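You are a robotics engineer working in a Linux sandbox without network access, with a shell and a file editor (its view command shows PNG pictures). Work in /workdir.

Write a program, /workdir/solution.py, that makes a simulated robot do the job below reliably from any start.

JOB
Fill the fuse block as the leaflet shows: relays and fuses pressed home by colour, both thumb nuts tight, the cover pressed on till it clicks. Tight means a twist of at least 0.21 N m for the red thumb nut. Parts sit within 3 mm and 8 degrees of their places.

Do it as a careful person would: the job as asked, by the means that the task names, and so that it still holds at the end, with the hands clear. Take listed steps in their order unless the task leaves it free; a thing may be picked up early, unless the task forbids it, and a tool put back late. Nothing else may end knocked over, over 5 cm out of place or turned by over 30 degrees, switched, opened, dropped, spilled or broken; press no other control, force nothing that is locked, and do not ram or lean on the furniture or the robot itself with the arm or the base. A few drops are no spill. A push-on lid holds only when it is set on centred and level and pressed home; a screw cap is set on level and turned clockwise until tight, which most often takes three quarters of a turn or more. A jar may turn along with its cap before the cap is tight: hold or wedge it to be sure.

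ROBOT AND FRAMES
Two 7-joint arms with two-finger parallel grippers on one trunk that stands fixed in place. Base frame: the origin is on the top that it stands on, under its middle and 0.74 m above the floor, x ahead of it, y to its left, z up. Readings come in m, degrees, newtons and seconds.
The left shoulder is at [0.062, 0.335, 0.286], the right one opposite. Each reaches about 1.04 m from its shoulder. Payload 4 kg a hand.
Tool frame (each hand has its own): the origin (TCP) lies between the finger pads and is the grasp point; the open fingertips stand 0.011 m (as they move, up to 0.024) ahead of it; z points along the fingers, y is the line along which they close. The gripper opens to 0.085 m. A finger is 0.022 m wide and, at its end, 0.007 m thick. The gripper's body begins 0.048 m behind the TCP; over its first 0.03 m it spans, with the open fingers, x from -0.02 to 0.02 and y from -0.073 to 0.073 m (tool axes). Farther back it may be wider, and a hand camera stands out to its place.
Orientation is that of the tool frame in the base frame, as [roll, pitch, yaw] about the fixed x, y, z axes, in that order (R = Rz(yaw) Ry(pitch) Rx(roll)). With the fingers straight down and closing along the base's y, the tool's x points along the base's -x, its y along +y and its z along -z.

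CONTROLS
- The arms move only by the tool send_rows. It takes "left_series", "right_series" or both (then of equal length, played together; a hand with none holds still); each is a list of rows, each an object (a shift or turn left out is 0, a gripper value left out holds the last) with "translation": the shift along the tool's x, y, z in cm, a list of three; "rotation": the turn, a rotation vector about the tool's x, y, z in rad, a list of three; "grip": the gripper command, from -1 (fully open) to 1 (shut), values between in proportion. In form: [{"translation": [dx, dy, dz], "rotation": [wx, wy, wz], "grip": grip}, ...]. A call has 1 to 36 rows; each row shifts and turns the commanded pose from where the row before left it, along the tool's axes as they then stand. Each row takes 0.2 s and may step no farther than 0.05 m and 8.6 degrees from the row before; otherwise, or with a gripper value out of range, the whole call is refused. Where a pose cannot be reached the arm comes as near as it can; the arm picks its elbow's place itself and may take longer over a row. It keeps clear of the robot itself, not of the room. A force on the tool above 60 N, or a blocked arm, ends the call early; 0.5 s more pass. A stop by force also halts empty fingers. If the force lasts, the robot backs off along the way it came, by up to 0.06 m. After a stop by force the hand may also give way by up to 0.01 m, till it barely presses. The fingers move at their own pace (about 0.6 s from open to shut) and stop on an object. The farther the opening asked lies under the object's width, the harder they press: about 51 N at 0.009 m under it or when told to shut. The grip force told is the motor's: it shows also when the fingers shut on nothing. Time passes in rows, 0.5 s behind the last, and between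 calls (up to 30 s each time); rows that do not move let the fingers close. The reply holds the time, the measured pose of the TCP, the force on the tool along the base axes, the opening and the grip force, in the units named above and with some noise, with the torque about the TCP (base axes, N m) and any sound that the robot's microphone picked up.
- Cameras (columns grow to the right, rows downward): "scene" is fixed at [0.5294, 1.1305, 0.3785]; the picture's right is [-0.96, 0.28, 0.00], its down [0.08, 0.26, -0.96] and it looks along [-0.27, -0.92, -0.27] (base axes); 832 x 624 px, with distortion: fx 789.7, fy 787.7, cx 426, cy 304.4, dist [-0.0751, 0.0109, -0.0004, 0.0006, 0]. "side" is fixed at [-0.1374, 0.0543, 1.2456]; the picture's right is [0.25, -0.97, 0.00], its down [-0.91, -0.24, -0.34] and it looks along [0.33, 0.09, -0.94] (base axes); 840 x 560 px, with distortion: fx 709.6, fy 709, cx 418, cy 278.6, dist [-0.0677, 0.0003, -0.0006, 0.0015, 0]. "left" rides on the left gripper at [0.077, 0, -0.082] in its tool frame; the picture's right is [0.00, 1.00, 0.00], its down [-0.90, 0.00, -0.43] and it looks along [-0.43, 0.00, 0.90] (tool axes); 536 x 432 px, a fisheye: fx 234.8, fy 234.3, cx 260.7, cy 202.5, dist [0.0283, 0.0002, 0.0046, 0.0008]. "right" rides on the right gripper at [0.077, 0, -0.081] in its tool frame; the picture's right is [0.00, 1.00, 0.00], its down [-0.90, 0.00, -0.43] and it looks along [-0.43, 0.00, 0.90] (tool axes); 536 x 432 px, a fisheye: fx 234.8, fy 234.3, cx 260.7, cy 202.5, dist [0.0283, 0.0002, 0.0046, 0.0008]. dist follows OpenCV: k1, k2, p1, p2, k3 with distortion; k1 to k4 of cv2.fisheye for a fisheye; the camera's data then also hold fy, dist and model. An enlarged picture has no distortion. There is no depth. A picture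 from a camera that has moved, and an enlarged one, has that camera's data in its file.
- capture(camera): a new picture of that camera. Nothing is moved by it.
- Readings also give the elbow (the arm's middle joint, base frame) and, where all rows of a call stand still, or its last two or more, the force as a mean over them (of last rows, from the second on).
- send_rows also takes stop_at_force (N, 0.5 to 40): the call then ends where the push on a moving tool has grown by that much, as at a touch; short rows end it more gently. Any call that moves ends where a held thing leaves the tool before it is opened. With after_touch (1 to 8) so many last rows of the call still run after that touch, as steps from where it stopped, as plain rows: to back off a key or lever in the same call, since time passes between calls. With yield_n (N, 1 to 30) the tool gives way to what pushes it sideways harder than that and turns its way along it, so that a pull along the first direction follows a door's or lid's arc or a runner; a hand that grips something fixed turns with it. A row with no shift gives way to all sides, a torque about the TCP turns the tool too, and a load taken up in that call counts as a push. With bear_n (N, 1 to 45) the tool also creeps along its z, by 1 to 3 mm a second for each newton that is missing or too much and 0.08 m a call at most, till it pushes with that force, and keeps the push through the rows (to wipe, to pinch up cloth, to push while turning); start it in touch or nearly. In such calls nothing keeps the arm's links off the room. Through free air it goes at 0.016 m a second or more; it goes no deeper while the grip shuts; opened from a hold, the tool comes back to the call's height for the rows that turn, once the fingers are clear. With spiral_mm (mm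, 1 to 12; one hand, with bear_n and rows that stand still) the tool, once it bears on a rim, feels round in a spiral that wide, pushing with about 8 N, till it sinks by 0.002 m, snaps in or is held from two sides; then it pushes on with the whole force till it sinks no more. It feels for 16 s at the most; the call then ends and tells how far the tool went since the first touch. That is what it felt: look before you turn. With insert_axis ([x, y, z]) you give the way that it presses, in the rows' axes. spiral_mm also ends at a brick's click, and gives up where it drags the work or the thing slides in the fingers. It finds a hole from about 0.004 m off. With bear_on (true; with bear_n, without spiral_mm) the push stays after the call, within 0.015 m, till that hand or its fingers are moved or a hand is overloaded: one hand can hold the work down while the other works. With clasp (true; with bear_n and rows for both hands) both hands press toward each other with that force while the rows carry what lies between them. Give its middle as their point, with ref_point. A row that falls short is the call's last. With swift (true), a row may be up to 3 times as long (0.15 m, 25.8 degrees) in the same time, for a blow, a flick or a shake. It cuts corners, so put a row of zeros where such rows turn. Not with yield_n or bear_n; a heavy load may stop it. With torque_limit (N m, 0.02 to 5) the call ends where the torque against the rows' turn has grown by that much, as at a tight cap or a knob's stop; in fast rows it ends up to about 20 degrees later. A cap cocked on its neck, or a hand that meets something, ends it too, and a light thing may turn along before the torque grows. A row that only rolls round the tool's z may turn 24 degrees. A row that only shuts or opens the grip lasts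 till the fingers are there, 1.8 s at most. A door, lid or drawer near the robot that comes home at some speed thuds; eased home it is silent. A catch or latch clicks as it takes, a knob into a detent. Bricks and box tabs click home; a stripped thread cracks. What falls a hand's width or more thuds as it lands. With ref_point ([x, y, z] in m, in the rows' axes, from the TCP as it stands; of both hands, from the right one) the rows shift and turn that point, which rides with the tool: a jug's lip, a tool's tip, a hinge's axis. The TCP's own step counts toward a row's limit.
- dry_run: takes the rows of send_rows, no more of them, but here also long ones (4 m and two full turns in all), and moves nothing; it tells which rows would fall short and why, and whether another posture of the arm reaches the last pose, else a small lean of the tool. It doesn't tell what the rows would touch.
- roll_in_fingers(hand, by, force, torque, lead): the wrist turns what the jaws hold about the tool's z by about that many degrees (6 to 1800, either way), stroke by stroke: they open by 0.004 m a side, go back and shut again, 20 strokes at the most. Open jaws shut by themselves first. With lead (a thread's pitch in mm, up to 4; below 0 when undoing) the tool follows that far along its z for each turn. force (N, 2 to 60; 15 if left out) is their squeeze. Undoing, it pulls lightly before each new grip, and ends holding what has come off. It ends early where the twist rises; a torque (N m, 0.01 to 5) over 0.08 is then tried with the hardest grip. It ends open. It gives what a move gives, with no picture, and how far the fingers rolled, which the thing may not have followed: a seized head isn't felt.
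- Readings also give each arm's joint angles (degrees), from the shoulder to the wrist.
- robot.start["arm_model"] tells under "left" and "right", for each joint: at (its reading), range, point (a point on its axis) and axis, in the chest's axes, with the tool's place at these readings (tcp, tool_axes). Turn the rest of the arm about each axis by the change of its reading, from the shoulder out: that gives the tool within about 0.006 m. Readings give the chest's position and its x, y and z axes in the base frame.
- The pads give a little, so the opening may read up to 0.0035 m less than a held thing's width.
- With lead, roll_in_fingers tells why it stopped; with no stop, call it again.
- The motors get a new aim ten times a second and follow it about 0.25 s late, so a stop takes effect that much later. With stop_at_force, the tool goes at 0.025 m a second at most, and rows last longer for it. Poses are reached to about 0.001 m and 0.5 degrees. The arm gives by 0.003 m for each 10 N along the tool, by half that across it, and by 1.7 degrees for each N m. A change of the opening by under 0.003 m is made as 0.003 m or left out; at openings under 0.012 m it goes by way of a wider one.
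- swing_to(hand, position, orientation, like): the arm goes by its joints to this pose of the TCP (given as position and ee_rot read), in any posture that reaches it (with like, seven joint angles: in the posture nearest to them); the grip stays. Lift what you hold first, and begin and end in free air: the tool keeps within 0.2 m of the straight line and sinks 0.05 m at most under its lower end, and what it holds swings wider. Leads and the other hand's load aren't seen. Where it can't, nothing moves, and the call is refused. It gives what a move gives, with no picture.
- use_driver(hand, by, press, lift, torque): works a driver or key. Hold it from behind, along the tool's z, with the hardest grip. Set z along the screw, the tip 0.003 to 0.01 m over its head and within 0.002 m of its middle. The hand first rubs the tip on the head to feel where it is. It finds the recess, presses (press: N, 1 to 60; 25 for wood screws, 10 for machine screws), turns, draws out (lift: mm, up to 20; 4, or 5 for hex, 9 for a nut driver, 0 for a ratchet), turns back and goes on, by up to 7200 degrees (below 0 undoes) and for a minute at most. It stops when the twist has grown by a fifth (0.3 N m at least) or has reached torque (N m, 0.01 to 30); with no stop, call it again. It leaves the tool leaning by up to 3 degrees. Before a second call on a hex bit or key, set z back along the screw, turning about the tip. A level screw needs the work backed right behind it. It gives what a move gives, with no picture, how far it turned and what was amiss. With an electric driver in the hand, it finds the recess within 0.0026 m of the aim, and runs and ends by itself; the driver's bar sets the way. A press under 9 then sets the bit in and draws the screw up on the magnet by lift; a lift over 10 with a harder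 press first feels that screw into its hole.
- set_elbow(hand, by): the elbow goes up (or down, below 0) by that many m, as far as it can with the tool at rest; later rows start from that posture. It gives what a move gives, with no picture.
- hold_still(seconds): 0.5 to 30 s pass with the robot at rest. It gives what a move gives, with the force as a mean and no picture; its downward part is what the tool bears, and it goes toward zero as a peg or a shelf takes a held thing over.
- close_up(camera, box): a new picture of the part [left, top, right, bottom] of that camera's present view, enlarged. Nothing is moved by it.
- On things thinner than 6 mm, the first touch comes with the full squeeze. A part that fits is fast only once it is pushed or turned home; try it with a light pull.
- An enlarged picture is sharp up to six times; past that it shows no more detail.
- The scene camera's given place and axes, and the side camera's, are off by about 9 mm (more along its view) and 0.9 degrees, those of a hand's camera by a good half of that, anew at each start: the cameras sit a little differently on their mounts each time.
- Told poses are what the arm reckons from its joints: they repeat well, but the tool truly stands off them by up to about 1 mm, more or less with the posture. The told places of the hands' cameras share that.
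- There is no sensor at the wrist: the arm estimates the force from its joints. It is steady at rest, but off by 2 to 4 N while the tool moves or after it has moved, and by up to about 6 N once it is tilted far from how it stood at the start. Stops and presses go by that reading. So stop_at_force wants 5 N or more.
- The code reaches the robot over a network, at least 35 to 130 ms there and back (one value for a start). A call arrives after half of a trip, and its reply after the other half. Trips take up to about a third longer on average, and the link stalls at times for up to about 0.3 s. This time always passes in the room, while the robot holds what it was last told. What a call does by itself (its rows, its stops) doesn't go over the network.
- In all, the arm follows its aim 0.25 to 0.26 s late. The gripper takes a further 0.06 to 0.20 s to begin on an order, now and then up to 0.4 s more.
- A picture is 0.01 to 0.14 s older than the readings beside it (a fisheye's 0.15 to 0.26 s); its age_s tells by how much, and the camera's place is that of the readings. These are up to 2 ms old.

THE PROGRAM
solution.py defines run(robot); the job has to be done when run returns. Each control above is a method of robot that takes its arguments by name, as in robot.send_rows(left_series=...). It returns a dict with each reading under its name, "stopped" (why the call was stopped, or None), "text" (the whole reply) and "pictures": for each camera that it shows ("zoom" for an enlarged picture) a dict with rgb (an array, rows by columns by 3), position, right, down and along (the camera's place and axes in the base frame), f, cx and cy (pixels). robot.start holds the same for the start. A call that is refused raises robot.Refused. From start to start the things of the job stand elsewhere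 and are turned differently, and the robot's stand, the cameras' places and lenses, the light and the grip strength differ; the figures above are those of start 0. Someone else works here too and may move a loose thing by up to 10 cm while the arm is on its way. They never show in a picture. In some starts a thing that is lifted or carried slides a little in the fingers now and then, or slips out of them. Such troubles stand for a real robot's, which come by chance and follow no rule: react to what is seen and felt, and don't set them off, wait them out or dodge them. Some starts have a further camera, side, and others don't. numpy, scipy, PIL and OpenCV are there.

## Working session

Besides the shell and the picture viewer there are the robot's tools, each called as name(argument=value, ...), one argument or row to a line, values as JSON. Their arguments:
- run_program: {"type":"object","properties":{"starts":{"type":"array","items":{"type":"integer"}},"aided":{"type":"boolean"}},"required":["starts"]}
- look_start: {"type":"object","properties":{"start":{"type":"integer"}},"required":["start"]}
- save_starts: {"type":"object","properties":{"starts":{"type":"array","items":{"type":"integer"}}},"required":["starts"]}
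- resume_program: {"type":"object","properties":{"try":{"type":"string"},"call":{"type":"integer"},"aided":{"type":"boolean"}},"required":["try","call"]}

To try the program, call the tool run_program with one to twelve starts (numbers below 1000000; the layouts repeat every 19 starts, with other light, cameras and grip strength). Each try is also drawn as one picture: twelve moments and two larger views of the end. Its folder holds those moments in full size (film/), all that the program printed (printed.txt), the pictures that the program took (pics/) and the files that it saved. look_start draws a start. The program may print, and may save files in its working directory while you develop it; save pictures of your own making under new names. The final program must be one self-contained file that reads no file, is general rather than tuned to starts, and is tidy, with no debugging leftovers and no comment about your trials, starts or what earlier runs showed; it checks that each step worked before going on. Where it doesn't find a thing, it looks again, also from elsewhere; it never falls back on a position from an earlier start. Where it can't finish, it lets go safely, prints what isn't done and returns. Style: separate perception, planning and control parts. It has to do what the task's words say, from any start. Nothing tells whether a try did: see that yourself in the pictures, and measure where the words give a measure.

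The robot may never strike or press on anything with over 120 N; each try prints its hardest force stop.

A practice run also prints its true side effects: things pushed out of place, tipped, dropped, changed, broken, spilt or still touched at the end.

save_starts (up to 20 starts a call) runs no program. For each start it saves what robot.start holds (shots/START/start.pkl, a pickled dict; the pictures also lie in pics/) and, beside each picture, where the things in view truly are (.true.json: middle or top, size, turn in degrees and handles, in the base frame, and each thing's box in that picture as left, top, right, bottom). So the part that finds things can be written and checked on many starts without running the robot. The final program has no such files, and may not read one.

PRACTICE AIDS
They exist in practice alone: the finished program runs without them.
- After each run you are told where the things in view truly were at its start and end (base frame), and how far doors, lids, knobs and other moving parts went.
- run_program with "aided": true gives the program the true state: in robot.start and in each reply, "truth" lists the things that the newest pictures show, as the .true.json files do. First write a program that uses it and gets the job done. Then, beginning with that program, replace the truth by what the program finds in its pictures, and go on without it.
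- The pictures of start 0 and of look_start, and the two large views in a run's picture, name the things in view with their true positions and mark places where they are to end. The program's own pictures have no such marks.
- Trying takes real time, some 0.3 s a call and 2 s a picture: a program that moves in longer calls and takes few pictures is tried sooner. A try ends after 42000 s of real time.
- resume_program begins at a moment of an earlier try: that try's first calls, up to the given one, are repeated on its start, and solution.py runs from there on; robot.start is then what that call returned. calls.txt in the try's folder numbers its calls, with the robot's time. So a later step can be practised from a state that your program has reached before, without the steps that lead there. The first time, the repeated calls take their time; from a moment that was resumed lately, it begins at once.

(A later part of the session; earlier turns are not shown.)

```bash
cd /workdir && cat src/44_grips.py
```

```text
# ======================================================================================
# Planning: grips, and how a part gets from where it lies to its seat
# ======================================================================================

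HOVER = 70 * MM
PAD_WIDTH = 22 * MM
RELEASE = 6 * MM                # how much wider than a fitted part the jaws open to leave it
LEAST_DEPTH = 5 * MM            # of a grip from above; the pads squeeze a part out of a shallower one
LEAST_BITE = 5                  # square mm on which each pad has to bear
SURE_PAD = np.float32([(9.5, -36), (9.5, -1.5), (-9.5, -1.5), (-9.5, -36)])    # a pad less its rim, in mm


@dataclass(eq=False)
class Grip:
    """How the jaws take a part: the tool's pose in the part's frame."""
    pose: np.ndarray
    width: float
    cost: float = 0.0
    play: float = 8 * MM
    rough: bool = False     # whether the part may turn as the jaws shut

    @property
    def opening(self):
        return self.width + self.play


def grip_round(shape, tips, cost=0.0):
    """The grip with the fingertips at a pose in a shape's frame, centred on what is between the pads.

    None if the pads would hardly get hold of the body.
    """
    back = invert(tips)
    x, y, z = carry(back, shape.skeleton).T
    held = y[(np.abs(x) < PAD_WIDTH / 2) & (z < -0.3 * MM)]
    if len(held) < 6 or np.ptp(held) > 0.07:
        return None
    corners = [carry(back, np.vstack(solid.rings)) / MM for solid in shape.solids if solid.role == 'body']
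    bite = min(sum(bearing_area(points * [1, side, 1], (side * held).max() / MM) for points in corners) for side in (1, -1))
    if bite < LEAST_BITE:
        return None
    return Grip(tips @ shift(y=(held.min() + held.max()) / 2, z=-tip_reach(np.ptp(held))), np.ptp(held), cost + 40 / bite)


def bearing_area(corners, pad):
    """The area in which a pad at some y bears on a solid; all in mm, from the middle between the fingertips."""
    face = corners[np.abs(corners[:, 1] - pad) < 1.2]
    if len(face) < 3 or corners[:, 1].max() > pad + 1.2:
        return 0.0
    return cv2.intersectConvexConvex(cv2.convexHull(np.float32(face[:, ::2])), SURE_PAD)[0]


@functools.cache
def fitting_grips(kind):
    """The grips from above with which a part can be put into its seat."""
    yaws = {NUT: range(0, 360, 30), RELAY: range(0, 360, 90)}.get(kind, (0, 180))
    most = {NUT: 0, BLADE: 50, COVER: 40}.get(kind, 30)
    shares = [share for share in (1, 0.8, 0.55) if share * kind.hold_depth > LEAST_DEPTH]
    grips = []
    for yaw, lean, share in itertools.product(yaws, range(-most, most + 1, 10), shares):
        depth, slope = share * kind.hold_depth, np.radians(abs(lean))
        corner = np.sign(lean) * min(PAD_WIDTH / 2, depth / 2 / max(np.tan(slope), 0.01))
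        tips = (downward([0, 0, kind.shape.high[2] - depth], yaw) @ shift(x=-corner)
                @ turn('y', lean) @ shift(x=np.sign(lean) * PAD_WIDTH / 2))
        grips.append(grip_round(kind.shape, tips, abs(lean) / 3 + 16 * (1 - share) ** 2))
    return [grip for grip in grips if grip]


def lifting_grips(part):
    """The grips with which a part can be lifted from the way it lies."""
    shape, grips = part.kind.shape, []
    corners = carry(part.pose, shape.body_corners) - part.middle
    if part.kind is not NUT:
        closings = [axis for axis in part.pose[:3, :3].T if abs(axis[2]) < 0.6]
    elif abs(part.pose[2, 2]) > 0.95:
        closings = [turn('z', heading)[:3, 0] for heading in range(0, 180, 30)]
    else:
        closings = [unit(np.cross(UP, part.pose[:3, 2]))]
    height = np.ptp(corners[:, 2])
    levels = (0.4 * MM, 1.2 * MM) if height < 10 * MM else (0.15 * height, 0.6 * height)
    for closing, level, side, lean in itertools.product(closings, levels, (1, -1), (0, 15, -15, 30, -30, 45, -45)):
        across = side * unit(closing * [1, 1, abs(closing[2]) > 0.09])
        down = unit(across[2] * across - UP)
        lowest_line = frame(part.middle, np.c_[np.cross(across, down), across, down]) @ shift(z=(corners @ down).max() - level)
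        for offset in np.sign(lean) * np.array([4, 0, -4, -8, -12]) if lean else (0, 6, -6, 12.1, -12.1):
            tips = lowest_line @ shift(x=offset * MM) @ turn('y', lean) @ shift(x=np.sign(lean) * PAD_WIDTH / 2)
            grips.append(grip_round(shape, invert(part.pose) @ tips, abs(lean) / 6))
    return [replace(grip, cost=grip.cost + extra, play=play * MM) for grip in grips if grip for play, extra in ((8, 0), (4, 5))]


def fishing_grips(part, block):
    """Rough grips that shut along the block's rows, for a part that is lodged between them."""
    corners = carry(invert(block) @ part.pose, part.kind.shape.corners)
    (left, _, bottom), (right, _, top), own = corners.min(0), corners.max(0), carry(invert(block), part.middle)[1]
    lines = [y for y in (*AISLES, own, own + 4 * MM, own - 4 * MM) if abs(y - own) < 10 * MM]
    return [Grip(invert(part.pose) @ block @ downward([(left + right) / 2, y, level + tip_reach(0.01)], yaw),
                 right - left, (abs(y - own) + level - bottom) / (2 * MM), 6 * MM, rough=True)
            for y, yaw, level in itertools.product(lines, (90, -90), np.arange(bottom + 0.5 * MM, (bottom + top) / 2, 2 * MM))]


def dragging_grips(part):
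    """The poses in which the shut fingers are just over a part, to press on it and drag it along."""
    top, grips = [*part.middle[:2], carry(part.pose, part.kind.shape.corners)[:, 2].max()], []
    for yaw, (lean, offset) in itertools.product(range(0, 360, 30), ((0, 0), (0, 7), (0, -7), (20, 0), (-20, 0), (40, 0), (-40, 0))):
        pose = fingertips_over(top, downward((0, 0, 0), yaw, lean)) @ shift(x=offset * MM)
        grips.append(Grip(invert(part.pose) @ pose, 0.0, abs(lean) / 6 + abs(offset) / 4, 0.0))
    return grips


def fingertips_over(point, attitude):
    """The tool's pose, turned in some way, with the lowest bit of the shut hand just over a point."""
    corners = carry(attitude, hand_shape(0).corners)
    return frame(point + 0.5 * MM * UP - corners[corners[:, 2] < corners[:, 2].min() + 0.1 * MM].mean(0)) @ attitude


def leaves_room(giving, taking):
    """Whether the other hand can take a part with its grip while one hand holds it; the fingertips may just touch."""
    return taking.pose[:3, 2] @ giving.pose[:3, 2] < 0.4 and all(
        room([(hand_shape(first), giving.pose)], [(hand_shape(second), backed(taking.pose, 1.7 * MM))], MM) > 0.7 * MM
        for first, second in ((giving.width, taking.width), (giving.width, taking.opening), (giving.opening, taking.width)))


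def upward(pose):
    """The steepest way up for a tool that does not lead along the line on which its jaws close."""
    return unit(UP - pose[2, 1] * pose[:3, 1])


def above(pose, height):
    return frame(height * upward(pose)) @ pose


def backed(pose, distance):
    return pose @ shift(z=-distance)


def swept(shape, pose, way):
    """A shape at some places along a straight shift."""
    return [(shape, frame(way * share) @ pose) for share in np.linspace(0, 1, int(np.linalg.norm(way) / (8 * MM)))[1:]]


def cheapest(options, rest_of_cost, limit=np.inf):
    """An option of nearly the least total cost, and that cost; the rest is only worked out where it matters.

    options: pairs of a first cost and an option.
    """
    best = None
    for cost, option in sorted(options, key=lambda pair: pair[0]):
        if cost >= limit - 1.5 * (best is not None):
            break
        total = cost + rest_of_cost(option)
        if total < limit:
            best, limit = option, total
    return best, limit if best is not None else np.inf


@dataclass
class Pick:
    """An arm goes for a part, to 'fit' it, 'pass' it to the other hand, or 'move', 'drag' or 'fish' it to a better place."""
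    arm: 'Arm'
    part: Part
    grip: Grip
    purpose: str

    @property
    def pose(self):
        return self.part.pose @ self.grip.pose

    @property
    def way_out(self):
        """The direction in which the hand comes back; a part in a slot has to come straight up."""
        return upward(self.pose) if self.part.pose[2, 2] > 0.8 else -self.pose[:3, 2]

    def drawn_back(self, distance):
        return frame(distance * self.way_out) @ self.pose


class Planner:
    """Chooses arms and grips. Costs are in the units of a posture's strain."""
    DETOURS = {'fit': 0.0, 'pass': 9.0, 'move': 30.0, 'drag': 34.0, 'fish': 40.0}

    def __init__(self, arms, scene):
        self.arms, self.scene = arms, scene
        self.tried = []     # tool poses that have had their turn
        self.chance = np.random.default_rng(0)

    def posture_cost(self, arm, pose, start):
        """The cost of the postures for a short straight way to a pose."""
        first = stance(arm, start)
        last = first and stance(arm, pose)
        if not last or np.abs(first.joints - last.joints).max() > 40:
            return np.inf
        gaps = [gap_between(pose, other) for other in self.tried if np.abs(other - pose)[:3, 3].max() < 8 * MM]
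        apart = arms_apart(arm, first.joints, arm.partner, arm.partner.home.joints)
        return (max(first.strain, last.strain) + first.travel / 90 + 400 * max(0.0, 0.135 - apart)
                + 5 * sum(angle < 8 for _, angle in gaps)
                + 10 * sum(np.abs(first.joints - joints).max() < 20 for joints in arm.barred))

    @staticmethod
    def crowding(grip, drawn_back, bodies, held=()):
        """The cost of the tight places on the open hand's way to a grip."""
        way = [(hand_shape(grip.opening), drawn_back(gap * MM)) for gap in (0, 3, 15, 32, 50, 70)]
        shut = [(hand_shape(grip.width), drawn_back(0))]
        if min(lowest(shut + way), room(shut + way[:1], bodies, MM)) < 0 or room(way[:1], held, MM) < 0.3 * MM:
            return np.inf
        least = room(way[1:], bodies, 3 * MM)
        from_robot = room(way[-1:], [body for body in bodies if body[0] in (ARM_BASE, TRUNK)], 12 * MM)
        return 2 * (3 - least / MM) + 12 - from_robot / MM if least > 0.4 * MM else np.inf

    def seating(self, arm, seat, grip):
        """The pose in the block's frame in which an arm with that grip seats a part, and its cost."""
        def tool(pose):
            return self.scene.block @ pose @ grip.pose

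        def first_cost(pose):
            cost = self.posture_cost(arm, tool(pose), above(tool(pose), HOVER))
            return cost + abs(stance(arm, tool(pose)).joints[6]) / 40 if seat.kind is NUT and cost < np.inf else cost

        poses = [seat.pose @ turn('z', twin) for twin in seat.kind.twins]
        stray = next(filter(self.scene.on_block, self.scene.loose_for(seat)), None)
        bodies = self.scene.bodies(without=stray, loose=seat.kind is not COVER)
        return cheapest([(first_cost(pose), pose) for pose in poses], lambda pose: self.crowding(
            Grip(grip.pose, grip.width, play=RELEASE), functools.partial(above, tool(pose)), bodies))

    def fitting_ways(self, seat):
        """For each arm, the grips with which it can fill a seat, and how much more than the best each costs."""
        grips = fitting_grips(seat.kind)
        if seat.kind is NUT:
            costs = {arm: self.seating(arm, seat, grips[0])[1] for arm in self.arms}
            ways = {arm: [(grip.cost + costs[arm], grip) for grip in grips] for arm in self.arms}
        else:
            ways = {arm: [(grip.cost + self.seating(arm, seat, grip)[1], grip) for grip in grips] for arm in self.arms}
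        least = min(cost for arm in ways for cost, _ in ways[arm])
        return {arm: sorted(((cost - least, grip) for cost, grip in ways[arm] if cost < np.inf), key=lambda way: way[0])
                for arm in ways}

    def pick_for(self, seat):
        """The best way to go for one of the loose parts that belong in a seat, or None."""
        parts, ways = self.scene.loose_for(seat), self.fitting_ways(seat)
        if not any(ways.values()):
            raise Setback('neither hand can get at the seat')
        best, limit = self.useful_pick(parts, ways)
        for purpose, part in itertools.product(('move', 'drag', 'fish'), parts):
            if limit > self.DETOURS[purpose]:
                grips, spare = self.grips_for(purpose, part), limit - self.DETOURS[purpose]
                pick, cost = self.dragging_pick(part, grips, spare) if purpose == 'drag' else self.lifting_pick(part, grips, spare, purpose)
                best, limit = pick or best, min(cost + self.DETOURS[purpose], limit)
        self.tried += [best.pose] if best else []
        return best

    def grips_for(self, purpose, part):
        if purpose == 'fish':
            return fishing_grips(part, self.scene.block) if self.scene.on_block(part) else []
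        return fitting_grips(part.kind) if purpose == 'fit' else dragging_grips(part) if purpose == 'drag' else lifting_grips(part)

    def adjusted(self, pick, pose):
        """A pick fitted anew to its part, as near as can be to a tool pose; None if it is no longer free."""
        picks = [replace(pick, grip=grip) for grip in self.grips_for(pick.purpose, pick.part) if grip.play == pick.grip.play]
        nearest = min(picks, key=lambda other: np.dot(gap_between(other.pose, pose), (1 / MM, 1)), default=None)
        return nearest if nearest and self.pick_cost(nearest) < np.inf else None

    def pick_cost(self, pick):
        cost = self.posture_cost(pick.arm, pick.pose, pick.drawn_back(HOVER))
        if cost == np.inf:
            return cost
        cost += 40 * max(0.0, 0.7 - pick.part.quality)
        cost += self.crowding(pick.grip, pick.drawn_back, self.scene.bodies(without=pick.part), [pick.part.body])
        if cost < np.inf and self.scene.is_wedged(pick.part):
            return np.inf if pick.purpose == 'drag' else cost + self.steadying(pick)[1] / 2
        return cost

    def lifting_pick(self, part, grips, limit, purpose='move'):
        """The best pick that just lifts a part, and its cost, if that is under a limit."""
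        return cheapest([(grip.cost, Pick(arm, part, grip, purpose)) for grip in grips for arm in self.arms], self.pick_cost, limit)

    def dragging_pick(self, part, grips, limit):
        """The best pick that drags a part into the open, and its cost, if that is under a limit."""
        ways = self.drag_ways(part)
        least = min((cost for cost, _ in ways), default=np.inf)

        def rest_of_cost(pick):
            cost = self.pick_cost(pick)
            return cost if cost == np.inf else cost + self.drag_way(pick, ways)[1] - least

        return cheapest([(grip.cost + least, Pick(arm, part, grip, 'drag')) for grip in grips for arm in self.arms], rest_of_cost, limit)

    def drag_ways(self, part):
        """The free level shifts of a part, each after its cost: that of the way, and of lifting it from the end."""
        bodies, bench, shape = self.scene.bodies(without=part), self.scene.bench, part.kind.shape
        raised, grips, found = shift(z=2 * MM) @ part.pose, lifting_grips(part), []
        tightest = min(room([(shape, raised)], bodies), MM) - 0.3 * MM
        ways = [length * turn('z', heading)[:3, 0] for length in (0.03, 0.05, 0.08, 0.11) for heading in range(0, 360, 30)]
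        clearances = pick_pixels(bench.clearances(bodies, bench_edge=True), bench.cells(part.middle + ways)[:, ::-1])
        for way, clear in zip(ways, clearances):
            if clear > shape.radius and room(swept(shape, raised, way), bodies) > tightest:
                lifting = self.lifting_pick(replace(part, pose=frame(way) @ part.pose), grips, 20)[1]
                found.append((100 * max(0.05 - clear, 0) + 30 * np.linalg.norm(way) + min(lifting, 25), way))
        return found

    def drag_way(self, pick, ways):
        """The best of a part's ways along which the dragging hand gets too, and its cost."""
        bodies = self.scene.bodies(without=pick.part)

        def hand_cost(way):
            cost = self.posture_cost(pick.arm, frame(way) @ pick.pose, pick.pose) / 4
            return cost if cost < np.inf and room(swept(hand_shape(0), pick.pose, way), bodies) > MM else np.inf

        return cheapest(ways, hand_cost)

    def steadying(self, pick):
        """The tool pose in which the other hand holds the tray down while a part is pulled out of it, and its cost."""
        arm, shut, options = pick.arm.partner, Grip(UPRIGHT, 0.0, play=0.0), []
        pulling = [(hand_shape(pick.grip.opening), pick.drawn_back(gap)) for gap in (0, 0.025, 0.05)]
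        joints = stance(pick.arm, pick.pose).joints
        for distance, heading in itertools.product((0.03, 0.05), range(0, 360, 30)):
            spot = np.r_[pick.part.middle[:2], TRAY_TOP] + distance * turn('z', heading)[:3, 0]
            pushed, pulled = (TRAY.high[:2] + [[1], [-1]] * point[:2] for point in carry(invert(self.scene.tray), [spot, pick.part.middle]))
            leverage = (pushed / pulled).min()      # about the tray's edges
            attitudes = [tipped(heading + 180, lean) @ downward((0, 0, 0), heading + yaw) for lean in (35, 50) for yaw in range(0, 360, 90)]
            options += [(50 * (1 - leverage), fingertips_over(spot, attitude)) for attitude in attitudes if leverage > 0.45]

        def rest_of_cost(pose):
            cost = self.posture_cost(arm, pose, backed(pose, HOVER))
            if (cost == np.inf or arms_apart(arm, stance(arm, pose).joints, pick.arm, joints) < 0.115
                    or room([(hand_shape(0), backed(pose, gap)) for gap in (0, HOVER)], pulling) < 6 * MM):
                return np.inf
            return cost + self.crowding(shut, functools.partial(backed, pose), self.scene.bodies())

        return cheapest(options, rest_of_cost)

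    def useful_pick(self, parts, ways):
        """The best pick after which the part can be fitted, straight away or by the other hand."""
        options = [(cost, Pick(arm, part, grip, 'fit')) for part in parts if part.pose[2, 2] > 0.8
                   for arm in self.arms for cost, grip in ways[arm]]
        best, limit = cheapest(options, self.pick_cost)
        options = [(self.DETOURS['pass'] + grip.cost + ways[arm.partner][0][0], Pick(arm, part, grip, 'pass'))
                   for part in parts if limit > self.DETOURS['pass'] and part.pose[2, 2] <= 0.8
                   for grip in lifting_grips(part) for arm in self.arms if ways[arm.partner] and grip.cost < 11]
        passing, cost = cheapest(options, lambda pick: self.passing_cost(pick, ways[pick.arm.partner]), limit)
        return (passing, cost) if passing else (best, limit)

    def passing_cost(self, pick, ways):
        upright = [grip for grip in fitting_grips(pick.part.kind) if grip.pose[2, 2] < -0.999]
        shallowest = max(grip.pose[2, 3] for grip in upright)
        if not any(leaves_room(pick.grip, grip) for grip in upright if grip.pose[2, 3] > shallowest - 0.1 * MM):
            return np.inf
        cost = self.pick_cost(pick)
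        taking = (dear for dear, grip in ways if cost < np.inf and leaves_room(pick.grip, grip))
        return cost + next(taking, np.inf) - ways[0][0]

    def meeting(self, giver, giving, ways):
        """The pose in which a hand best holds a part out, and the other hand's grip on it."""
        options = []
        for cost, grip in itertools.islice((way for way in ways if leaves_room(giving, way[1])), 4):
            inward = unit(grip.pose[:3, 2] - giving.pose[:3, 2]) * giver.outward
            total = giving.pose[:3, 2] + grip.pose[:3, 2]
            down = unit(total) if np.linalg.norm(total) > 0.3 else unit(np.cross(inward, giving.pose[:3, 1]))
            axes = np.array([np.cross(inward, -down), inward, -down])
            for x, z, roll in itertools.product((0.34, 0.42), (0.13, 0.19), range(0, 360, 30) if np.linalg.norm(total) < 0.3 else (0, 25, -25)):
                part = shift(x, 0, z) @ turn('y', roll) @ frame(axes=axes)
                options.append((cost + 30 * (z - 0.13) + (abs(roll) == 25), (part, grip)))
        best, _ = cheapest(options, lambda option: self.meeting_cost(giver, giving, *option))
        if best is None:
            raise Setback('the hands find no way to meet')
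        return best

    def taking(self, giver, ways, planned):
        """The grip near a planned tool pose with which the other hand takes over what a hand holds out, or None."""
        giving, part = giver.load_grip, giver.load_in_place.pose
        turns = [(cost, gap_between(part @ grip.pose, planned)[1], grip) for cost, grip in ways]
        options = [(cost + angle / 5, grip) for cost, angle, grip in turns if angle < 25]
        return cheapest(options, lambda grip: 0.0 if leaves_room(giving, grip) else np.inf)[0]

    def meeting_cost(self, giver, giving, part, taking):
        hands = [(giver, giving), (giver.partner, taking)]
        cost = sum(self.posture_cost(arm, part @ grip.pose, backed(part @ grip.pose, HOVER)) for arm, grip in hands)
        bodies = [(hand_shape(grip.opening), backed(part @ grip.pose, gap)) for _, grip in hands for gap in (0, HOVER)]
        return cost if cost < np.inf and min(lowest(bodies), room(bodies, self.scene.bodies())) > 25 * MM else np.inf

    def showing(self, arm):
        """Tool poses at which an arm shows the part in its hand to the other one, and that one looks at it."""
        tips = arm.load_grip.pose @ shift(z=tip_reach(arm.load_width))
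        looks = [(0.0, Grip(backed(tips @ turn('x', side) @ turn('z', roll), 0.06), 0.02))
                 for side in (90, -90) for roll in (0, 180)]
        part, look = self.meeting(arm, arm.load_grip, looks)
        return part @ arm.load_grip.pose, part @ look.pose

    def resting_place(self, arm, seat):
        """Where an arm can lay its part on the bare bench, if possible so that it can go on to its seat."""
        load, grip, shape = arm.load, arm.load_grip, arm.load.kind.shape
        options, bodies = [], self.scene.bodies()
        spots = self.scene.free_spots(min(shape.radius, 0.07))[:40]
        for rest, twin, heading in itertools.product(load.kind.rests, load.kind.twins, range(0, 360, 30)):
            pose = turn('z', heading) @ rest @ turn('z', twin) @ frame(-shape.middle)
            lean = 1 + (pose @ grip.pose)[2, 2]
            if lean < 0.4:
                low = lowest([(shape, pose), (hand_shape(grip.width), pose @ grip.pose)])
                options += [(number / 4 + 10 * np.linalg.norm(spot - arm.pose[:2, 3]) + 10 * lean + self.chance.uniform(0, 4),
                             Part(load.kind, load.colour, shift(*spot, 0.7 * MM - low) @ pose, 1.0))
                            for number, spot in enumerate(spots)]
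        places = (Pick(arm, part, grip, 'move') for _, part in sorted(options, key=lambda pair: pair[0]))
        places = (place for place in places if self.pick_cost(place) < 8 and room([place.part.body], bodies) > 10 * MM)
        places, ways = list(itertools.islice(places, 8)), self.fitting_ways(seat)
        if not places:
            raise Setback(f'there is no place to set the {load} down')
        return next((place for place in places if self.useful_pick([place.part], ways)[1] < 24), places[0])
```

```bash
cd /workdir && cat src/72_handling.py src/80_job.py
```

```text
# ======================================================================================
# Control: taking parts up, passing them on and setting them down
# ======================================================================================

TOUCH = 14      # the force at which a careful approach stops
DRAGGING = 8    # the force with which a fingertip presses on a part that it drags
STEADYING = 40  # and on the tray, to hold it down
PULLING = 19    # the force with which a wedged part is drawn out


class Handler:
    """Brings a part into a hand, in a grip with which it can be fitted."""

    def __init__(self, scene, planner, mover, surveyor):
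        self.scene, self.planner, self.mover, self.surveyor = scene, planner, mover, surveyor

    def fetch(self, seat):
        """Returns the arm that then holds the part for a seat."""
        for _ in range(4):
            pick = self.approach(seat)
            if pick.purpose == 'drag':
                self.drag(pick)
                continue
            self.take_up(pick)
            if pick.purpose == 'fit':
                return pick.arm
            if pick.purpose == 'pass':
                self.hand_over(pick.arm, seat)
                return pick.arm.partner
            self.set_down(pick.arm, seat)
        raise Setback('the part does not come to lie where it can be gripped')

    def approach(self, seat):
        """Hover over a part for the seat until a close look agrees with the plan."""
        for _ in range(4):
            if not self.scene.loose_for(seat):
                raise Setback('the part has been lost from sight')
            pick = self.planner.pick_for(seat)
            if pick is None:
                self.surveyor.look_again(self.scene.loose_for(seat)[0])
                raise Setback('the fingers find no room at the part')
            arm, planned = pick.arm, pick.pose
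            arm.grip(pick.grip.opening)
            self.mover.go(stance(arm, pick.drawn_back(HOVER)))
            arm.settle()
            self.surveyor.take_in(close_look(arm, pick.part, 0.13), pick.part)
            if pick.part not in self.scene.loose_for(seat):
                raise Setback('the part is not where it seemed to be')
            pick = self.planner.adjusted(pick, planned)
            if pick and is_near(pick.pose, planned):
                return pick
        raise Setback('the part does not lie as it seemed to')

    def drag(self, pick):
        """Press on a part with the shut fingers, draw it into the open and look where it has come to."""
        arm, (way, _) = pick.arm, self.planner.drag_way(pick, self.planner.drag_ways(pick.part))
        if way is None:
            raise Setback(f'there is no way to drag the {pick.part} clear')
        with arm.reaching_in(pick.way_out):
            arm.slide(pick.drawn_back(12 * MM), 0.02)
            arm.slide(pick.pose, 4 * MM, rest=1, stop_at_force=TOUCH)
            pressing = arm.chain.sag(arm.joints, -DRAGGING * UP) @ shift(z=-0.5 * MM) @ pick.pose
            arm.follow([pressing] * 2 + straight(pressing, frame(way) @ pressing, 4 * MM))
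        pick.part.pose, pick.part.views = frame(way) @ pick.part.pose, []
        arm.grip(0.04)
        self.surveyor.take_in(close_look(arm, pick.part, 0.13), pick.part)

    def take_up(self, pick):
        arm, part, planned = pick.arm, pick.part, pick.pose
        with arm.reaching_in(pick.way_out):
            arm.slide(pick.drawn_back(25 * MM), 0.02, rest=2)
            if refit(part, close_look(arm, part, 0.06), self.scene, closely=True) is False:
                self.scene.loose.remove(part)
                raise Setback(f'the {part} is no longer where it was')
            pick = self.planner.adjusted(pick, planned) or pick
            if not is_near(pick.pose, planned):
                raise Setback(f'the {part} does not lie as it seemed to')
            self.scene.loose.remove(part)
            self.close_in(arm, pick.drawn_back(12 * MM), part, pick.grip)
            if self.scene.is_wedged(part):
                self.pull_free(pick)
        check_hold(arm)

    def pull_free(self, pick):
        """Ease a gripped part out of the tray with a steady pull; let go if it does not come."""
        arm = pick.arm
        try:
            with self.holding_tray(pick):
                start, joints = arm.aim, arm.joints
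                for _ in range(120):
                    arm.push_down(start, joints, -PULLING)
                    note('   pull', (arm.pose - start)[:3, 3] / MM, arm.read('force'), arm.opening, arm.partner.read('force'))
                    check_hold(arm)
                    if (arm.pose - start)[2, 3] > pick.part.kind.engage + 5 * MM:
                        break
                arm.slide(pick.drawn_back(30 * MM), 4 * MM, rest=2)
        except Setback:
            arm.follow(straight(arm.aim, pick.drawn_back(5 * MM), 3 * MM), stop_at_force=TOUCH)
            arm.let_go(pick.grip.opening)
            raise

    @contextlib.contextmanager
    def holding_tray(self, pick):
        """Meanwhile the other hand holds the tray down beside a pick."""
        arm, (pose, _) = pick.arm.partner, self.planner.steadying(pick)
        if pose is None:
            raise Setback('the other hand finds no room to hold the tray down')
        arm.grip(0)
        self.mover.go(stance(arm, backed(pose, HOVER)), alone=False)
        with arm.reaching_in(-pose[:3, 2]):
            arm.slide(backed(pose, 12 * MM), 0.02)
            arm.slide(pose, 4 * MM, rest=1, stop_at_force=TOUCH)
            arm.push_down(pose, arm.joints, STEADYING)
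            yield

    @staticmethod
    def close_in(arm, standoff, part, grip):
        """Go from a pose just short of a part to a grip on it, and shut the jaws."""
        arm.slide(standoff, 7 * MM)
        arm.slide(part.pose @ grip.pose, 4 * MM, rest=1, stop_at_force=TOUCH)
        arm.grip(0)
        note('shut', arm.side, 'w %.1f for %.1f' % (arm.opening / MM, grip.width / MM))
        width = np.clip(arm.opening, part.kind.size.min(), grip.width) if grip.rough else grip.width
        if abs(arm.opening - width) > 2.5 * MM:
            arm.grip(max(grip.opening, arm.opening + 4 * MM))
            raise Setback(f'the {arm.side} hand did not get hold of the {part}')
        arm.load, arm.load_width = replace(part, pose=invert(arm.pose) @ part.pose, views=[]), width
        arm.load.pose = between_pads(arm.load)

    def hand_over(self, giver, seat):
        taker, ways = giver.partner, self.planner.fitting_ways(seat)[giver.partner]
        for _ in range(3):
            offer, grip = self.planner.meeting(giver, giver.load_grip, ways)
            self.mover.go(stance(giver, offer @ giver.load_grip.pose))
            check_hold(giver)
            taker.grip(grip.opening)
            planned = giver.load_in_place.pose @ grip.pose
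            self.mover.go(stance(taker, backed(planned, HOVER)), alone=False)
            taker.settle()
            measure_load(giver, (giver, taker))
            with taker.reaching_in(-planned[:3, 2]):
                if self.take_over(giver, ways, planned):
                    return check_hold(taker)
        raise Setback('the hands do not come together')

    def take_over(self, giver, ways, planned):
        """Tells whether the other hand took the part from a hand, with its tool near a planned pose."""
        taker = giver.partner
        for last_look in (False, True):
            part, grip = giver.load_in_place, self.planner.taking(giver, ways, planned)
            if grip is None:
                return False
            if not last_look:
                taker.slide(backed(part.pose @ grip.pose, 25 * MM), 0.02, rest=2)
                measure_load(giver, (giver, taker))
        self.close_in(taker, backed(part.pose @ grip.pose, 10 * MM), part, grip)
        giver.let_go(giver.load_grip.opening)
        giver.withdraw(-giver.aim[:3, 2], HOVER)
        return True

    def inspect(self, arm):
        """Show the part in a hand to the other one's camera, to learn just how it lies in the fingers."""
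        showing, looking = self.planner.showing(arm)
        self.mover.go(stance(arm, showing))
        check_hold(arm)
        self.mover.go(stance(arm.partner, looking), alone=False)
        arm.partner.settle()
        measure_load(arm, (arm, arm.partner))

    def set_down(self, arm, seat):
        """Lay the part in a hand on the bare bench, and look how it has come to rest."""
        place = self.planner.resting_place(arm, seat)
        self.mover.go(stance(arm, place.drawn_back(HOVER)))
        check_hold(arm)
        with arm.reaching_in(place.way_out):
            arm.slide(place.drawn_back(15 * MM), 0.02)
            arm.follow(straight(arm.aim, place.pose, 3 * MM), stop_at_force=TOUCH)
            arm.let_go(place.grip.opening)
        self.scene.loose.append(place.part)
        self.surveyor.take_in(close_look(arm, place.part, 0.13), place.part)


def is_near(pose, planned):
    distance, angle = gap_between(pose, planned)
    return distance < 8 * MM and angle < 15


def check_hold(arm):
    if not arm.holding:
        raise Setback(f'the {arm.load} has slipped out of the {arm.side} hand')


def close_look(arm, part, width):
    """A view of a part's body, at least that wide."""
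    return arm.close_view(part.middle, max(width, 2.6 * min(part.kind.shape.radius, 0.09)))


def measure_load(arm, onlookers, width=0.06):
    """Look with the cameras of some arms how a part lies in a hand.

    Returns the last view, and whether the part still lay as it was thought to.
    """
    check_hold(arm)
    part = arm.load_in_place
    views = [close_look(onlooker, part, width) for onlooker in onlookers]
    pose, quality = fit_held(part, arm.pose, views)
    note('measure_load', arm.side, len(views), 'moved', (carry(invert(arm.pose), replace(part, pose=pose).middle) - arm.load.middle) / MM, 'ang %.1f q %.2f' % (gap_between(pose, part.pose)[1], quality))
    if quality < 0.5 and len(views) > 1:
        raise Setback(f'it is not to be seen how the {part} lies in the fingers')
    if part.kind is RELAY:
        pose = first_of(stripe_turned(replace(part, pose=pose), views[-1]), pose)
    moved = np.linalg.norm(carry(pose, part.kind.shape.middle) - part.middle)
    if quality > 0.5:
        arm.load.pose = invert(arm.pose) @ pose
    return views[-1], quality > 0.5 and moved < 1.6 * MM and gap_between(pose, part.pose)[1] < 5
# ======================================================================================
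# The job
# ======================================================================================

POOR_DATA = (ArithmeticError, LookupError, ValueError, cv2.error)   # what a picture that shows too little may lead to


class Job:
    """Fills the seats in the leaflet's order, trying each again after a setback."""
    ATTEMPTS = 6

    def __init__(self, robot):
        self.link = Link(robot)
        self.arms = left, right = Arm(self.link, 'left'), Arm(self.link, 'right')
        left.partner, right.partner = right, left
        self.scene = Scene([(TRUNK, UPRIGHT), *((ARM_BASE, shift(*arm.chain.shoulder[:2])) for arm in self.arms)])
        self.mover, self.planner = Mover(self.arms, self.scene), Planner(self.arms, self.scene)
        self.surveyor = Surveyor(self.arms, self.scene, self.mover)
        self.handler = Handler(self.scene, self.planner, self.mover, self.surveyor)
        self.fitter = Fitter(self.scene, self.planner, self.mover, self.handler)

    def do(self):
        if self.persist('survey', self.surveyor.begin):
            for _, step in itertools.groupby(SEATS, key=lambda seat: seat.kind):
                for seat in filter(self.is_due, list(step) * 2):
                    self.persist(str(seat), functools.partial(self.fill, seat))
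                    self.persist(str(seat), functools.partial(self.empty_hands, seat))
        self.persist('hands', self.clear_hands)
        undone = [str(seat) for seat in SEATS if seat not in self.scene.fitted]
        print('Not done: ' + ', '.join(undone) if undone else 'The fuse block is filled and covered.')

    def is_due(self, seat):
        return seat not in self.scene.fitted and all(other in self.scene.fitted for other in beneath(seat))

    def persist(self, label, step):
        """Tells whether a step worked out in one of its attempts."""
        for _ in range(self.ATTEMPTS):
            try:
                step()
                return True
            except (Setback, *POOR_DATA) as setback:
                note('TRACE', _tb.format_exc() if not isinstance(setback, Setback) else '')
                print(f'{label}: {setback}')
                self.surveyor.in_doubt = True
        return False

    def fill(self, seat):
        trouble_spot = self.link.busy.pose[:3, 3]
        self.empty_hands(seat)
        if self.surveyor.find(seat, trouble_spot):
            self.fitter.fill(seat)
        else:
            print(f'{seat}: no such part is to be seen')

    def empty_hands(self, seat):
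        for arm in self.arms:
            if arm.holding:
                self.handler.set_down(arm, seat)
            arm.load = None

    def clear_hands(self):
        for arm in self.arms:
            self.mover.go(arm.home)


def beneath(seat):
    """The seats that have to be filled before a seat can be."""
    return [other for other in SEATS[:SEATS.index(seat)] if seat.kind is COVER or seat.kind is NUT and other.kind is MAIN]


def run(robot):
    Job(robot).do()
```

```bash
cd /workdir && cat src/74_fitting.py dev/t_drop.py dev/rec.py build.py
```

```text
# ======================================================================================
# Control: putting parts into their seats
# ======================================================================================

NUT_TORQUE = 0.3    # N m; tight is 0.21
NUT_PITCH = 1.25    # mm
HOME = 3 * MM       # how far over its seat a part may seem to be when it is home
PUSHES = (12, 20, 27, 33, 39, 45, 51)   # N
FEELING_OFFSETS = [(0, 0), (1.7, 0), (-1.7, 0), (0, 1.7), (0, -1.7)]    # mm


class Fitter:
    """Sets the part in a hand into its seat, makes it fast and checks that it is."""

    def __init__(self, scene, planner, mover, handler):
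        self.scene, self.planner, self.mover, self.handler = scene, planner, mover, handler

    def fill(self, seat):
        if self.scene.on_stud(self.scene.loose_for(seat)[0], seat):
            self.tighten_again(seat)
        else:
            self.fit(self.handler.fetch(seat), seat)

    def fit(self, arm, seat):
        misses = 0
        for _ in range(6):
            pose = self.hover(arm, seat)
            with arm.reaching_in(upward(arm.aim)):
                goal = self.line_up(arm, seat, pose)
                clicks = arm.link.clicks
                if goal is not None and (self.feel_in if seat.kind is BLADE else self.lower_in)(arm, goal):
                    part = replace(arm.load, pose=goal)
                    fast = self.make_fast(arm, goal, clicks)
                    arm.let_go(arm.load_width + RELEASE)
                    break
            misses += goal is not None
            if misses == 3:
                self.planner.tried.append(tool_for(arm, goal, 0))
                raise Setback(f'the {arm.load} does not go in')
            if seat.kind is not COVER:
                self.handler.inspect(arm)
        else:
            raise Setback(f'the {arm.load} does not stay put in the fingers')
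        self.confirm(arm, seat, part, fast)

    def hover(self, arm, seat):
        """Carry the part over its seat; returns the pose on the block that it is to end in."""
        pose, _ = self.planner.seating(arm, seat, arm.load_grip)
        if pose is None:
            raise Setback(f'the {arm.side} arm cannot seat the {arm.load} as it is held')
        try:
            self.mover.go(stance(arm, tool_for(arm, arm.block @ pose, HOVER)))
        except Setback:
            self.planner.tried.append(tool_for(arm, arm.block @ pose, 0))
            raise
        check_hold(arm)
        return pose

    def line_up(self, arm, seat, pose):
        """See the part and its seat in one view. Returns the pose to end in; None if the part has slid."""
        goal = arm.block @ pose
        arm.slide(tool_for(arm, goal, seat.kind.engage + 12 * MM), 0.02, rest=2)
        view, unmoved = measure_load(arm, [arm], 0.11)
        block = local_block(view, arm.block, goal[:3, 3], [part.body for part in (arm.load_in_place, *self.scene.fitted.values())])
        note('line_up', seat.label, arm.side, 'lean %.0f' % np.degrees(np.arccos(min(1, -arm.pose[2, 2]))), 'block', None if block is None else ((block - arm.block)[:3, 3] / MM).round(1))
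        return first_of(block, arm.block) @ pose if unmoved else None

    @staticmethod
    def lower_in(arm, goal):
        """Lower a part into its seat, if need be feeling round for it. Tells whether it went in."""
        engage = arm.load.kind.engage
        arm.slide(tool_for(arm, goal, engage + 3 * MM), 4 * MM, rest=1, stop_at_force=TOUCH)
        for options in ({}, {'spiral_mm': 4}):
            arm.bear(10, 1.8, **options)
            check_hold(arm)
            note('lowered', ((arm.load_in_place.pose - goal)[:3, 3] / MM).round(1))
            if (arm.load_in_place.pose - goal)[2, 3] < engage - 2.5 * MM:
                return True
        return False

    @staticmethod
    def feel_in(arm, goal):
        """Try a short-pinned fuse at and around its seat: the contacts yield to a push, the socket's top does not."""
        engage, clicks = arm.load.kind.engage, arm.link.clicks
        for offset in FEELING_OFFSETS:
            place = goal @ shift(*np.array(offset) * MM)
            arm.slide(tool_for(arm, place, engage + 3 * MM), 4 * MM, rest=1, stop_at_force=TOUCH)
            arm.follow([tool_for(arm, place, engage + 0.5 * MM)] * 2)
            sunk = arm.press((4, 12, 20))
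            check_hold(arm)
            note('felt', offset, 'sunk %.1f' % (sunk / MM), ((arm.load_in_place.pose - goal)[:3, 3] / MM).round(1))
            if sunk > 0.9 * MM or arm.link.clicks > clicks:
                return True
            arm.follow([shift(z=4 * MM) @ arm.aim])
        return False

    def make_fast(self, arm, goal, clicks):
        """Tighten a nut, or press a push fit until it has clicked and lies flush. Tells whether it is fast."""
        if arm.load.kind is MAIN:
            return True
        if arm.load.kind is NUT:
            return self.tighten(arm, goal)
        arm.press(PUSHES if arm.link.clicks == clicks else PUSHES[:3])
        return arm.link.clicks > clicks

    @staticmethod
    def tighten(arm, goal):
        """Screw a nut on, going down with it after each round of strokes. Tells whether it is tight."""
        start, travel, turns = arm.pose[:3, 3], (arm.load_in_place.pose - goal)[2, 3] - MM, 0.0
        with contextlib.suppress(Setback):
            for _ in range(6):
                degrees, tight = arm.roll(1800, NUT_TORQUE, NUT_PITCH)
                note('rolled', degrees, (arm.pose[:3, 3] - start) / MM)
                if tight or not degrees:
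                    return tight
                turns += degrees / 360
                arm.grip(arm.load_width + 2 * RELEASE)
                lower = start - min(turns * NUT_PITCH * MM, max(travel, 0)) * UP
                arm.slide(frame(lower, arm.aim[:3, :3]), 4 * MM, rest=1, stop_at_force=TOUCH)
        return False

    def tighten_again(self, seat):
        """Take a new grip on a nut that is on its stud but not yet tight."""
        pick = self.handler.approach(seat)
        arm, goal = pick.arm, pick.arm.block @ seat.pose
        with arm.reaching_in(UP):
            arm.slide(pick.drawn_back(25 * MM), 0.02)
            self.handler.close_in(arm, pick.drawn_back(12 * MM), pick.part, pick.grip)
            tight = self.tighten(arm, goal)
            arm.let_go(arm.load_width + RELEASE)
        self.scene.loose.remove(pick.part)
        self.confirm(arm, seat, replace(pick.part, pose=goal), tight)

    def confirm(self, arm, seat, part, fast):
        """Look whether a part that has been let go is home. Of a push fit, a click tells more than the picture."""
        seen = self.look_at(arm, part)
        if seat.kind in (MAIN, NUT):
            home = fast and is_home(seen, part)
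        elif fast:
            home = True
            if not is_home(seen, part):
                self.press_top(arm, part, 0)
        else:
            home = seen is not None and any(self.press_top(arm, replace(part, pose=seen), along) for along in (0, 0.33, -0.33))
        if not home:
            self.scene.loose += [] if seen is None else [replace(part, pose=seen)]
            raise Setback(f'the {part} is not home')
        self.scene.fitted[seat] = part

    def look_at(self, arm, part):
        """The pose in which a part stands in its seat, or None if it is not there."""
        shape, bodies, views = part.kind.shape, self.scene.bodies(), [close_look(arm, part, 0.08)]
        poses = [fit_pose(shape, shift(z=lift) @ part.pose, views, (0.5, 0.5, 2, 3, 3, 1), bodies)
                 for lift in np.arange(0, part.kind.engage, 2.5 * MM)]
        pose, quality = best_of(shape, poses, views, bodies)
        note('look_at', part, 'off', ((pose - part.pose)[:3, 3] / MM).round(1), 'ang %.1f q %.2f' % (gap_between(pose, part.pose)[1], quality))
        return pose if quality > 0.5 else None

    @staticmethod
    def press_top(arm, part, along):
        """Press with the shut fingertips on a part's top, some share of its length off the middle. Tells whether it clicked."""
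        top, clicks = carry(part.pose, [along * part.kind.size[0], 0, part.kind.shape.high[2]]), arm.link.clicks
        lower_end = np.clip(-arm.aim[2, 0] / 0.1, -1, 1) * (PAD_WIDTH / 2 - 2 * MM)
        touching = frame(top, arm.aim[:3, :3]) @ shift(x=-lower_end, z=-tip_reach(0))
        arm.grip(0)
        with arm.reaching_in(upward(touching)):
            arm.slide(above(touching, 15 * MM), 0.02)
            arm.follow(straight(arm.aim, touching, 4 * MM) + [touching], stop_at_force=TOUCH)
            arm.press((5, *PUSHES))
        return arm.link.clicks > clicks


def is_home(seen, part):
    return seen is not None and (seen - part.pose)[2, 3] < HOME


def tool_for(arm, goal, height):
    """The tool's pose with the part in the hand at some height over a goal."""
    return shift(z=height) @ goal @ invert(arm.load.pose)
def _test(J):
    rng=np.random.default_rng(int(abs(J.link.robot.start['pictures']['left']['rgb'].astype(int).sum()))%100000)
    todo={SEATS[i] for i in ([0] if rng.random()<0.5 else [rng.integers(1,3)])+[rng.integers(3,8),rng.integers(8,12),rng.integers(12,18)]+[18]*(rng.random()<_OPT.get('cover',0.5))}
    real=Fitter.hover
    def hover(self,arm,seat):
        pose=real(self,arm,seat)
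        if seat in todo:
            todo.discard(seat)
            off=np.r_[rng.uniform(-0.03,0.03,2),0.0]
            arm.follow(straight(arm.aim,frame(off)@arm.aim,0.02)+[frame(off)@arm.aim])
            note('DROP',seat,arm.load_in_place.middle)
            arm.grip(0.06); arm.grip(0); check_hold(arm)
        return pose
    Fitter.hover=hover
    J.do()
import pickle as _pk, time as _tm, traceback as _tb, sys as _sys, builtins as _bi, glob as _gl
_REC=[]; _LOG=open('log.txt','w'); _J=[None]; _N=[0]; _SN={}; _P=[0]; _TR=[None]; _T0=_tm.time()
np.set_printoptions(precision=3,suppress=True,linewidth=200)
class _Abort(Exception): pass
def note(*a):
    if a==('TRACE',''): return
    t=_J[0].link.reading['t'] if _J[0] else 0
    _LOG.write(f'#{_N[0]} t{t:.0f} v{len(_REC)} '+' '.join(str(x.round(1) if isinstance(x,np.ndarray) and np.abs(x).max()>0.0 and a[0] in('measure_load',) else x) for x in a).replace('\n',' | ')+'\n'); _LOG.flush()
def print(*a):
    note('PRINT',*a); _P[0]+=1
    _bi.print(*a)
    if _P[0]>_OPT.get('setbacks',12): raise _Abort('too many setbacks')
def _stack(): return [f.name for f in _tb.extract_stack()][-12:-2]
def _pt(p): return (p.kind.name,p.colour,p.pose.copy(),p.quality)
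def _state():
    sc=_J[0].scene
    return dict(block=sc.block,tray=sc.tray,fixtures=[(None,p) if s in(TRUNK,ARM_BASE,LEAFLET,WALL) else ((s.low,s.high),p) for s,p in sc.fixtures],loose=[_pt(p) for p in sc.loose],fitted={SEATS.index(s):_pt(p) for s,p in sc.fitted.items()},
      loads={a.side:(_pt(a.load),a.load_width) for a in _J[0].arms if a.load})
_KEEP=('overview','calibrate','locate','search','approach','take_up','hand_over','take_over','inspect','set_down','line_up','look_at','check_tray','find_cover')
class _Spy:
    def __init__(s,r,start): s._r=r; s.start=start; s.Refused=r.Refused
    def __getattr__(s,n):
        def f(**k):
            _N[0]+=1; r=getattr(s._r,n)(**k)
            if r.get('pictures') and 'truth' in r: _TR[0]=r['truth']
            return r
        return f
_view_of=Arm.view_of
def _rec_view_of(self,pic):
    v=_view_of(self,pic)
    if pic is not self.link.robot.start['pictures'][self.side]:
        meta={k:x for k,x in pic.items() if k!='rgb'}; st=_stack()
        _REC.append(dict(tag='wide' if 'overview' in st else '/'.join(n for n in st if n in _KEEP),meta=meta,png=cv2.imencode('.jpg',pic['rgb'],[cv2.IMWRITE_JPEG_QUALITY,98,cv2.IMWRITE_JPEG_SAMPLING_FACTOR,cv2.IMWRITE_JPEG_SAMPLING_FACTOR_444])[1],tool=self.pose,opening=self.opening,side=self.side,joints=self.joints,t=self.link.reading['t'],
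            partner=(self.partner.opening,self.partner.pose),state=_state(),truth=_TR[0]))
    return v
Arm.view_of=_rec_view_of
def _err(part,axes=np.eye(3)):
    T=_TR[0]
    if not T or part.kind in(NUT,COVER): return ''
    T=T['things'] if isinstance(T,dict) else T
    c=carry(part.pose,np.mean(part.kind.shape.bounds,0)); T=[t for t in T if 'centre' in t]
    if not T: return ''
    t=min(T,key=lambda t:np.linalg.norm(c-t['centre']))
    return 'err %s tilt %s/%.0f'%(((c-t['centre'])@axes/MM).round(1),t.get('tilt'),np.degrees(np.arccos(np.clip(part.pose[2,2],-1,1))))
_act=Link.act
def _rec_act(self,control,**k):
    try: r=_act(self,control,**k)
    except Refusal as e: note('    REFUSED',k.get('hand'),np.round(k.get('position',0),3),np.round(k.get('like',0)),str(e)[:300]); raise
    extra=[l for l in r['text'].split('\n') if l.strip() and not re.match(r'(t:|left_|right_|chest|(left|right) joints allow|stops so far|hardest press)',l)]
    if extra or 'bear_n' in k:
        side=k.get('hand') or ('left' if 'left_series' in k else 'right')
        note('   ',control,side,*[f'{a}={b}' for a,b in k.items() if a in('bear_n','spiral_mm','stop_at_force')],'F',r[side+'_force'],'w',r[side+'_opening'],*extra)
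    if r['t']>_OPT.get('tmax',3500): _OPT['tmax']=1e9; raise _Abort('too long')
    return r
Link.act=_rec_act
def _wrap(cls,name,show):
    f=getattr(cls,name)
    def _w(self,*a,**k):
        t0=_tm.process_time(); r=f(self,*a,**k); s=show(r,self,*a)
        if s: note(name,s,'cpu %.1f'%(_tm.process_time()-t0) if _tm.process_time()-t0>2 else '')
        return r
    setattr(cls,name,_w)
_wrap(Planner,'pick_for',lambda p,_,seat:p and f'== {seat}: {p.arm.side} {p.purpose} at {p.part.middle} q{p.part.quality:.2f} up {p.part.pose[2,2]:.2f} lean {np.degrees(np.arccos(min(1,-p.pose[2,2]))):.0f} gripcost {p.grip.cost:.1f}')
_wrap(Planner,'resting_place',lambda p,*a:f'{p.part.middle}')
_wrap(Surveyor,'calibrate',lambda ok,s:f'{ok} '+' '.join(str(a.block[:2,3]/MM)+' %.2f'%heading_of(a.block) for a in s.arms if ok))
_wrap(Surveyor,'begin',lambda _,s:f'wall {s.scene.fixtures[4][1][0,3]:.3f} {len(s.scene.loose)} {[(k.name,c) for k,c in s.scene.lacking()]}')
_ml=measure_load
def measure_load(arm,*a):
    r=_ml(arm,*a); e=_err(arm.load_in_place,arm.pose[:3,:3])
    if e: note('      held',e)
    return r
_fill=Job.fill
def _rec_fill(self,seat):
    i=SEATS.index(seat)
    if i>_OPT.get('until',99): raise _Abort('until')
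    _SN[_N[0]]=dict(seat=i,state=_state(),aims={a.side:a.aim for a in self.arms},busy=self.link.busy.side)
    note('snapshot seat',i,'real %.0f'%(_tm.time()-_T0))
    return _fill(self,seat)
Job.fill=_rec_fill
def _restore(J,d,call):
    K={k.name:k for k in LOOSE_KINDS+(COVER,)}; mk=lambda t:Part(K[t[0]],t[1],t[2],t[3]); sn=d['snaps'].get(call) or dict(state=d['_st'],aims={a.side:a.pose for a in J.arms},busy='left',seat=0); st=sn['state']; sc=J.scene
    sc.fixtures=[([TRUNK,ARM_BASE,ARM_BASE,LEAFLET,WALL][k] if b is None else Shape([box(*(b[1]-b[0])[:2]/MM,b[0][2]/MM,b[1][2]/MM)],10),p) for k,(b,p) in enumerate(st['fixtures'])]
    sc.block,sc.tray,sc.loose,sc.fitted=st['block'],st['tray'],[mk(p) for p in st['loose']],{SEATS[k]:mk(p) for k,p in st['fitted'].items()}
    sc.bench=Overhead.__new__(Overhead); sc.bench.bench=sc.bench.seen=d['bench']
    if not any(s is WALL for s,_ in sc.fixtures): sc.fixtures.insert(4,(WALL,spot_wall(sc.bench)))
    for a in J.arms:
        a.mount,a.block,a.gains,a.aim=d['mounts'][a.side],d['blocks'][a.side],d['gains'][a.side],sn['aims'][a.side]
        if a.side in st['loads']: a.load,a.load_width=mk(st['loads'][a.side][0]),st['loads'][a.side][1]
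        if a.side==sn['busy']: J.link.busy=a
    if 'recal' in _OPT:
        for a in J.arms: a.mount,a.block=_pk.load(open('/tmp/newcal.pkl','rb'))['015_start21',a.side]
    J.surveyor.begin=lambda:None
    f=J.fill; J.fill=lambda seat:f(seat) if SEATS.index(seat)>=sn['seat'] else None
    _N[0]=call
def run(robot):
    start=robot.start; d=None
    if 'resume' in _OPT:
        d=_pk.load(open(_gl.glob('/workdir/runs/%s*/rec.pkl'%_OPT['resume'][0])[0],'rb'))
        if len(_OPT['resume'])>2: d['_st']=d['views'][_OPT['resume'][2]]['state']
        del d['views']
        start={**d['start'],**{k:v for k,v in start.items() if k!='pictures'},'arm_model':d['start']['arm_model']}
    J=_J[0]=Job(_Spy(robot,start))
    if d: _restore(J,d,_OPT['resume'][1])
    try: (globals().get('_test') or Job.do)(J)
    except _Abort as e: note('ABORT',e); _bi.print('ABORT',e)
    except Exception: note('CRASH',_tb.format_exc()); _bi.print(_tb.format_exc()[-900:])
    finally:
        note('END real %.0f cpu %.0f'%(_tm.time()-_T0,_tm.process_time()))
        _pk.dump(dict(views=_REC,mounts={a.side:a.mount for a in J.arms},blocks={a.side:a.block for a in J.arms},gains={a.side:a.gains for a in J.arms},end=_state(),snaps=_SN,
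            bench=J.scene.bench.bench if J.scene.bench else None,start={k:v for k,v in start.items() if k!='truth'}),open('rec.pkl','wb'))
import sys,glob,re
parts=[open(f).read().strip('\n') for f in sorted(glob.glob('/workdir/src/*.py'))]
lib='\n\n\n'.join(parts)+'\n'
clean=re.sub(r'(?m)^ *note\(.*\n','',lib)
open('/workdir/lib.py','w').write(lib+'\n\ndef note(*a): pass\n')
open('/workdir/final.py','w').write(clean)
files=[a for a in sys.argv[1:] if a.endswith('.py')]; opts=[a for a in sys.argv[1:] if '=' in a]
text=clean
if files: text=lib+'\n\n_OPT=dict('+', '.join(opts)+')\n'+''.join('\n\n'+open(f).read() for f in files)
open('/workdir/solution.py','w').write(text)
compile(text,'solution.py','exec')
print(len(clean.split('\n')),'lines')
```

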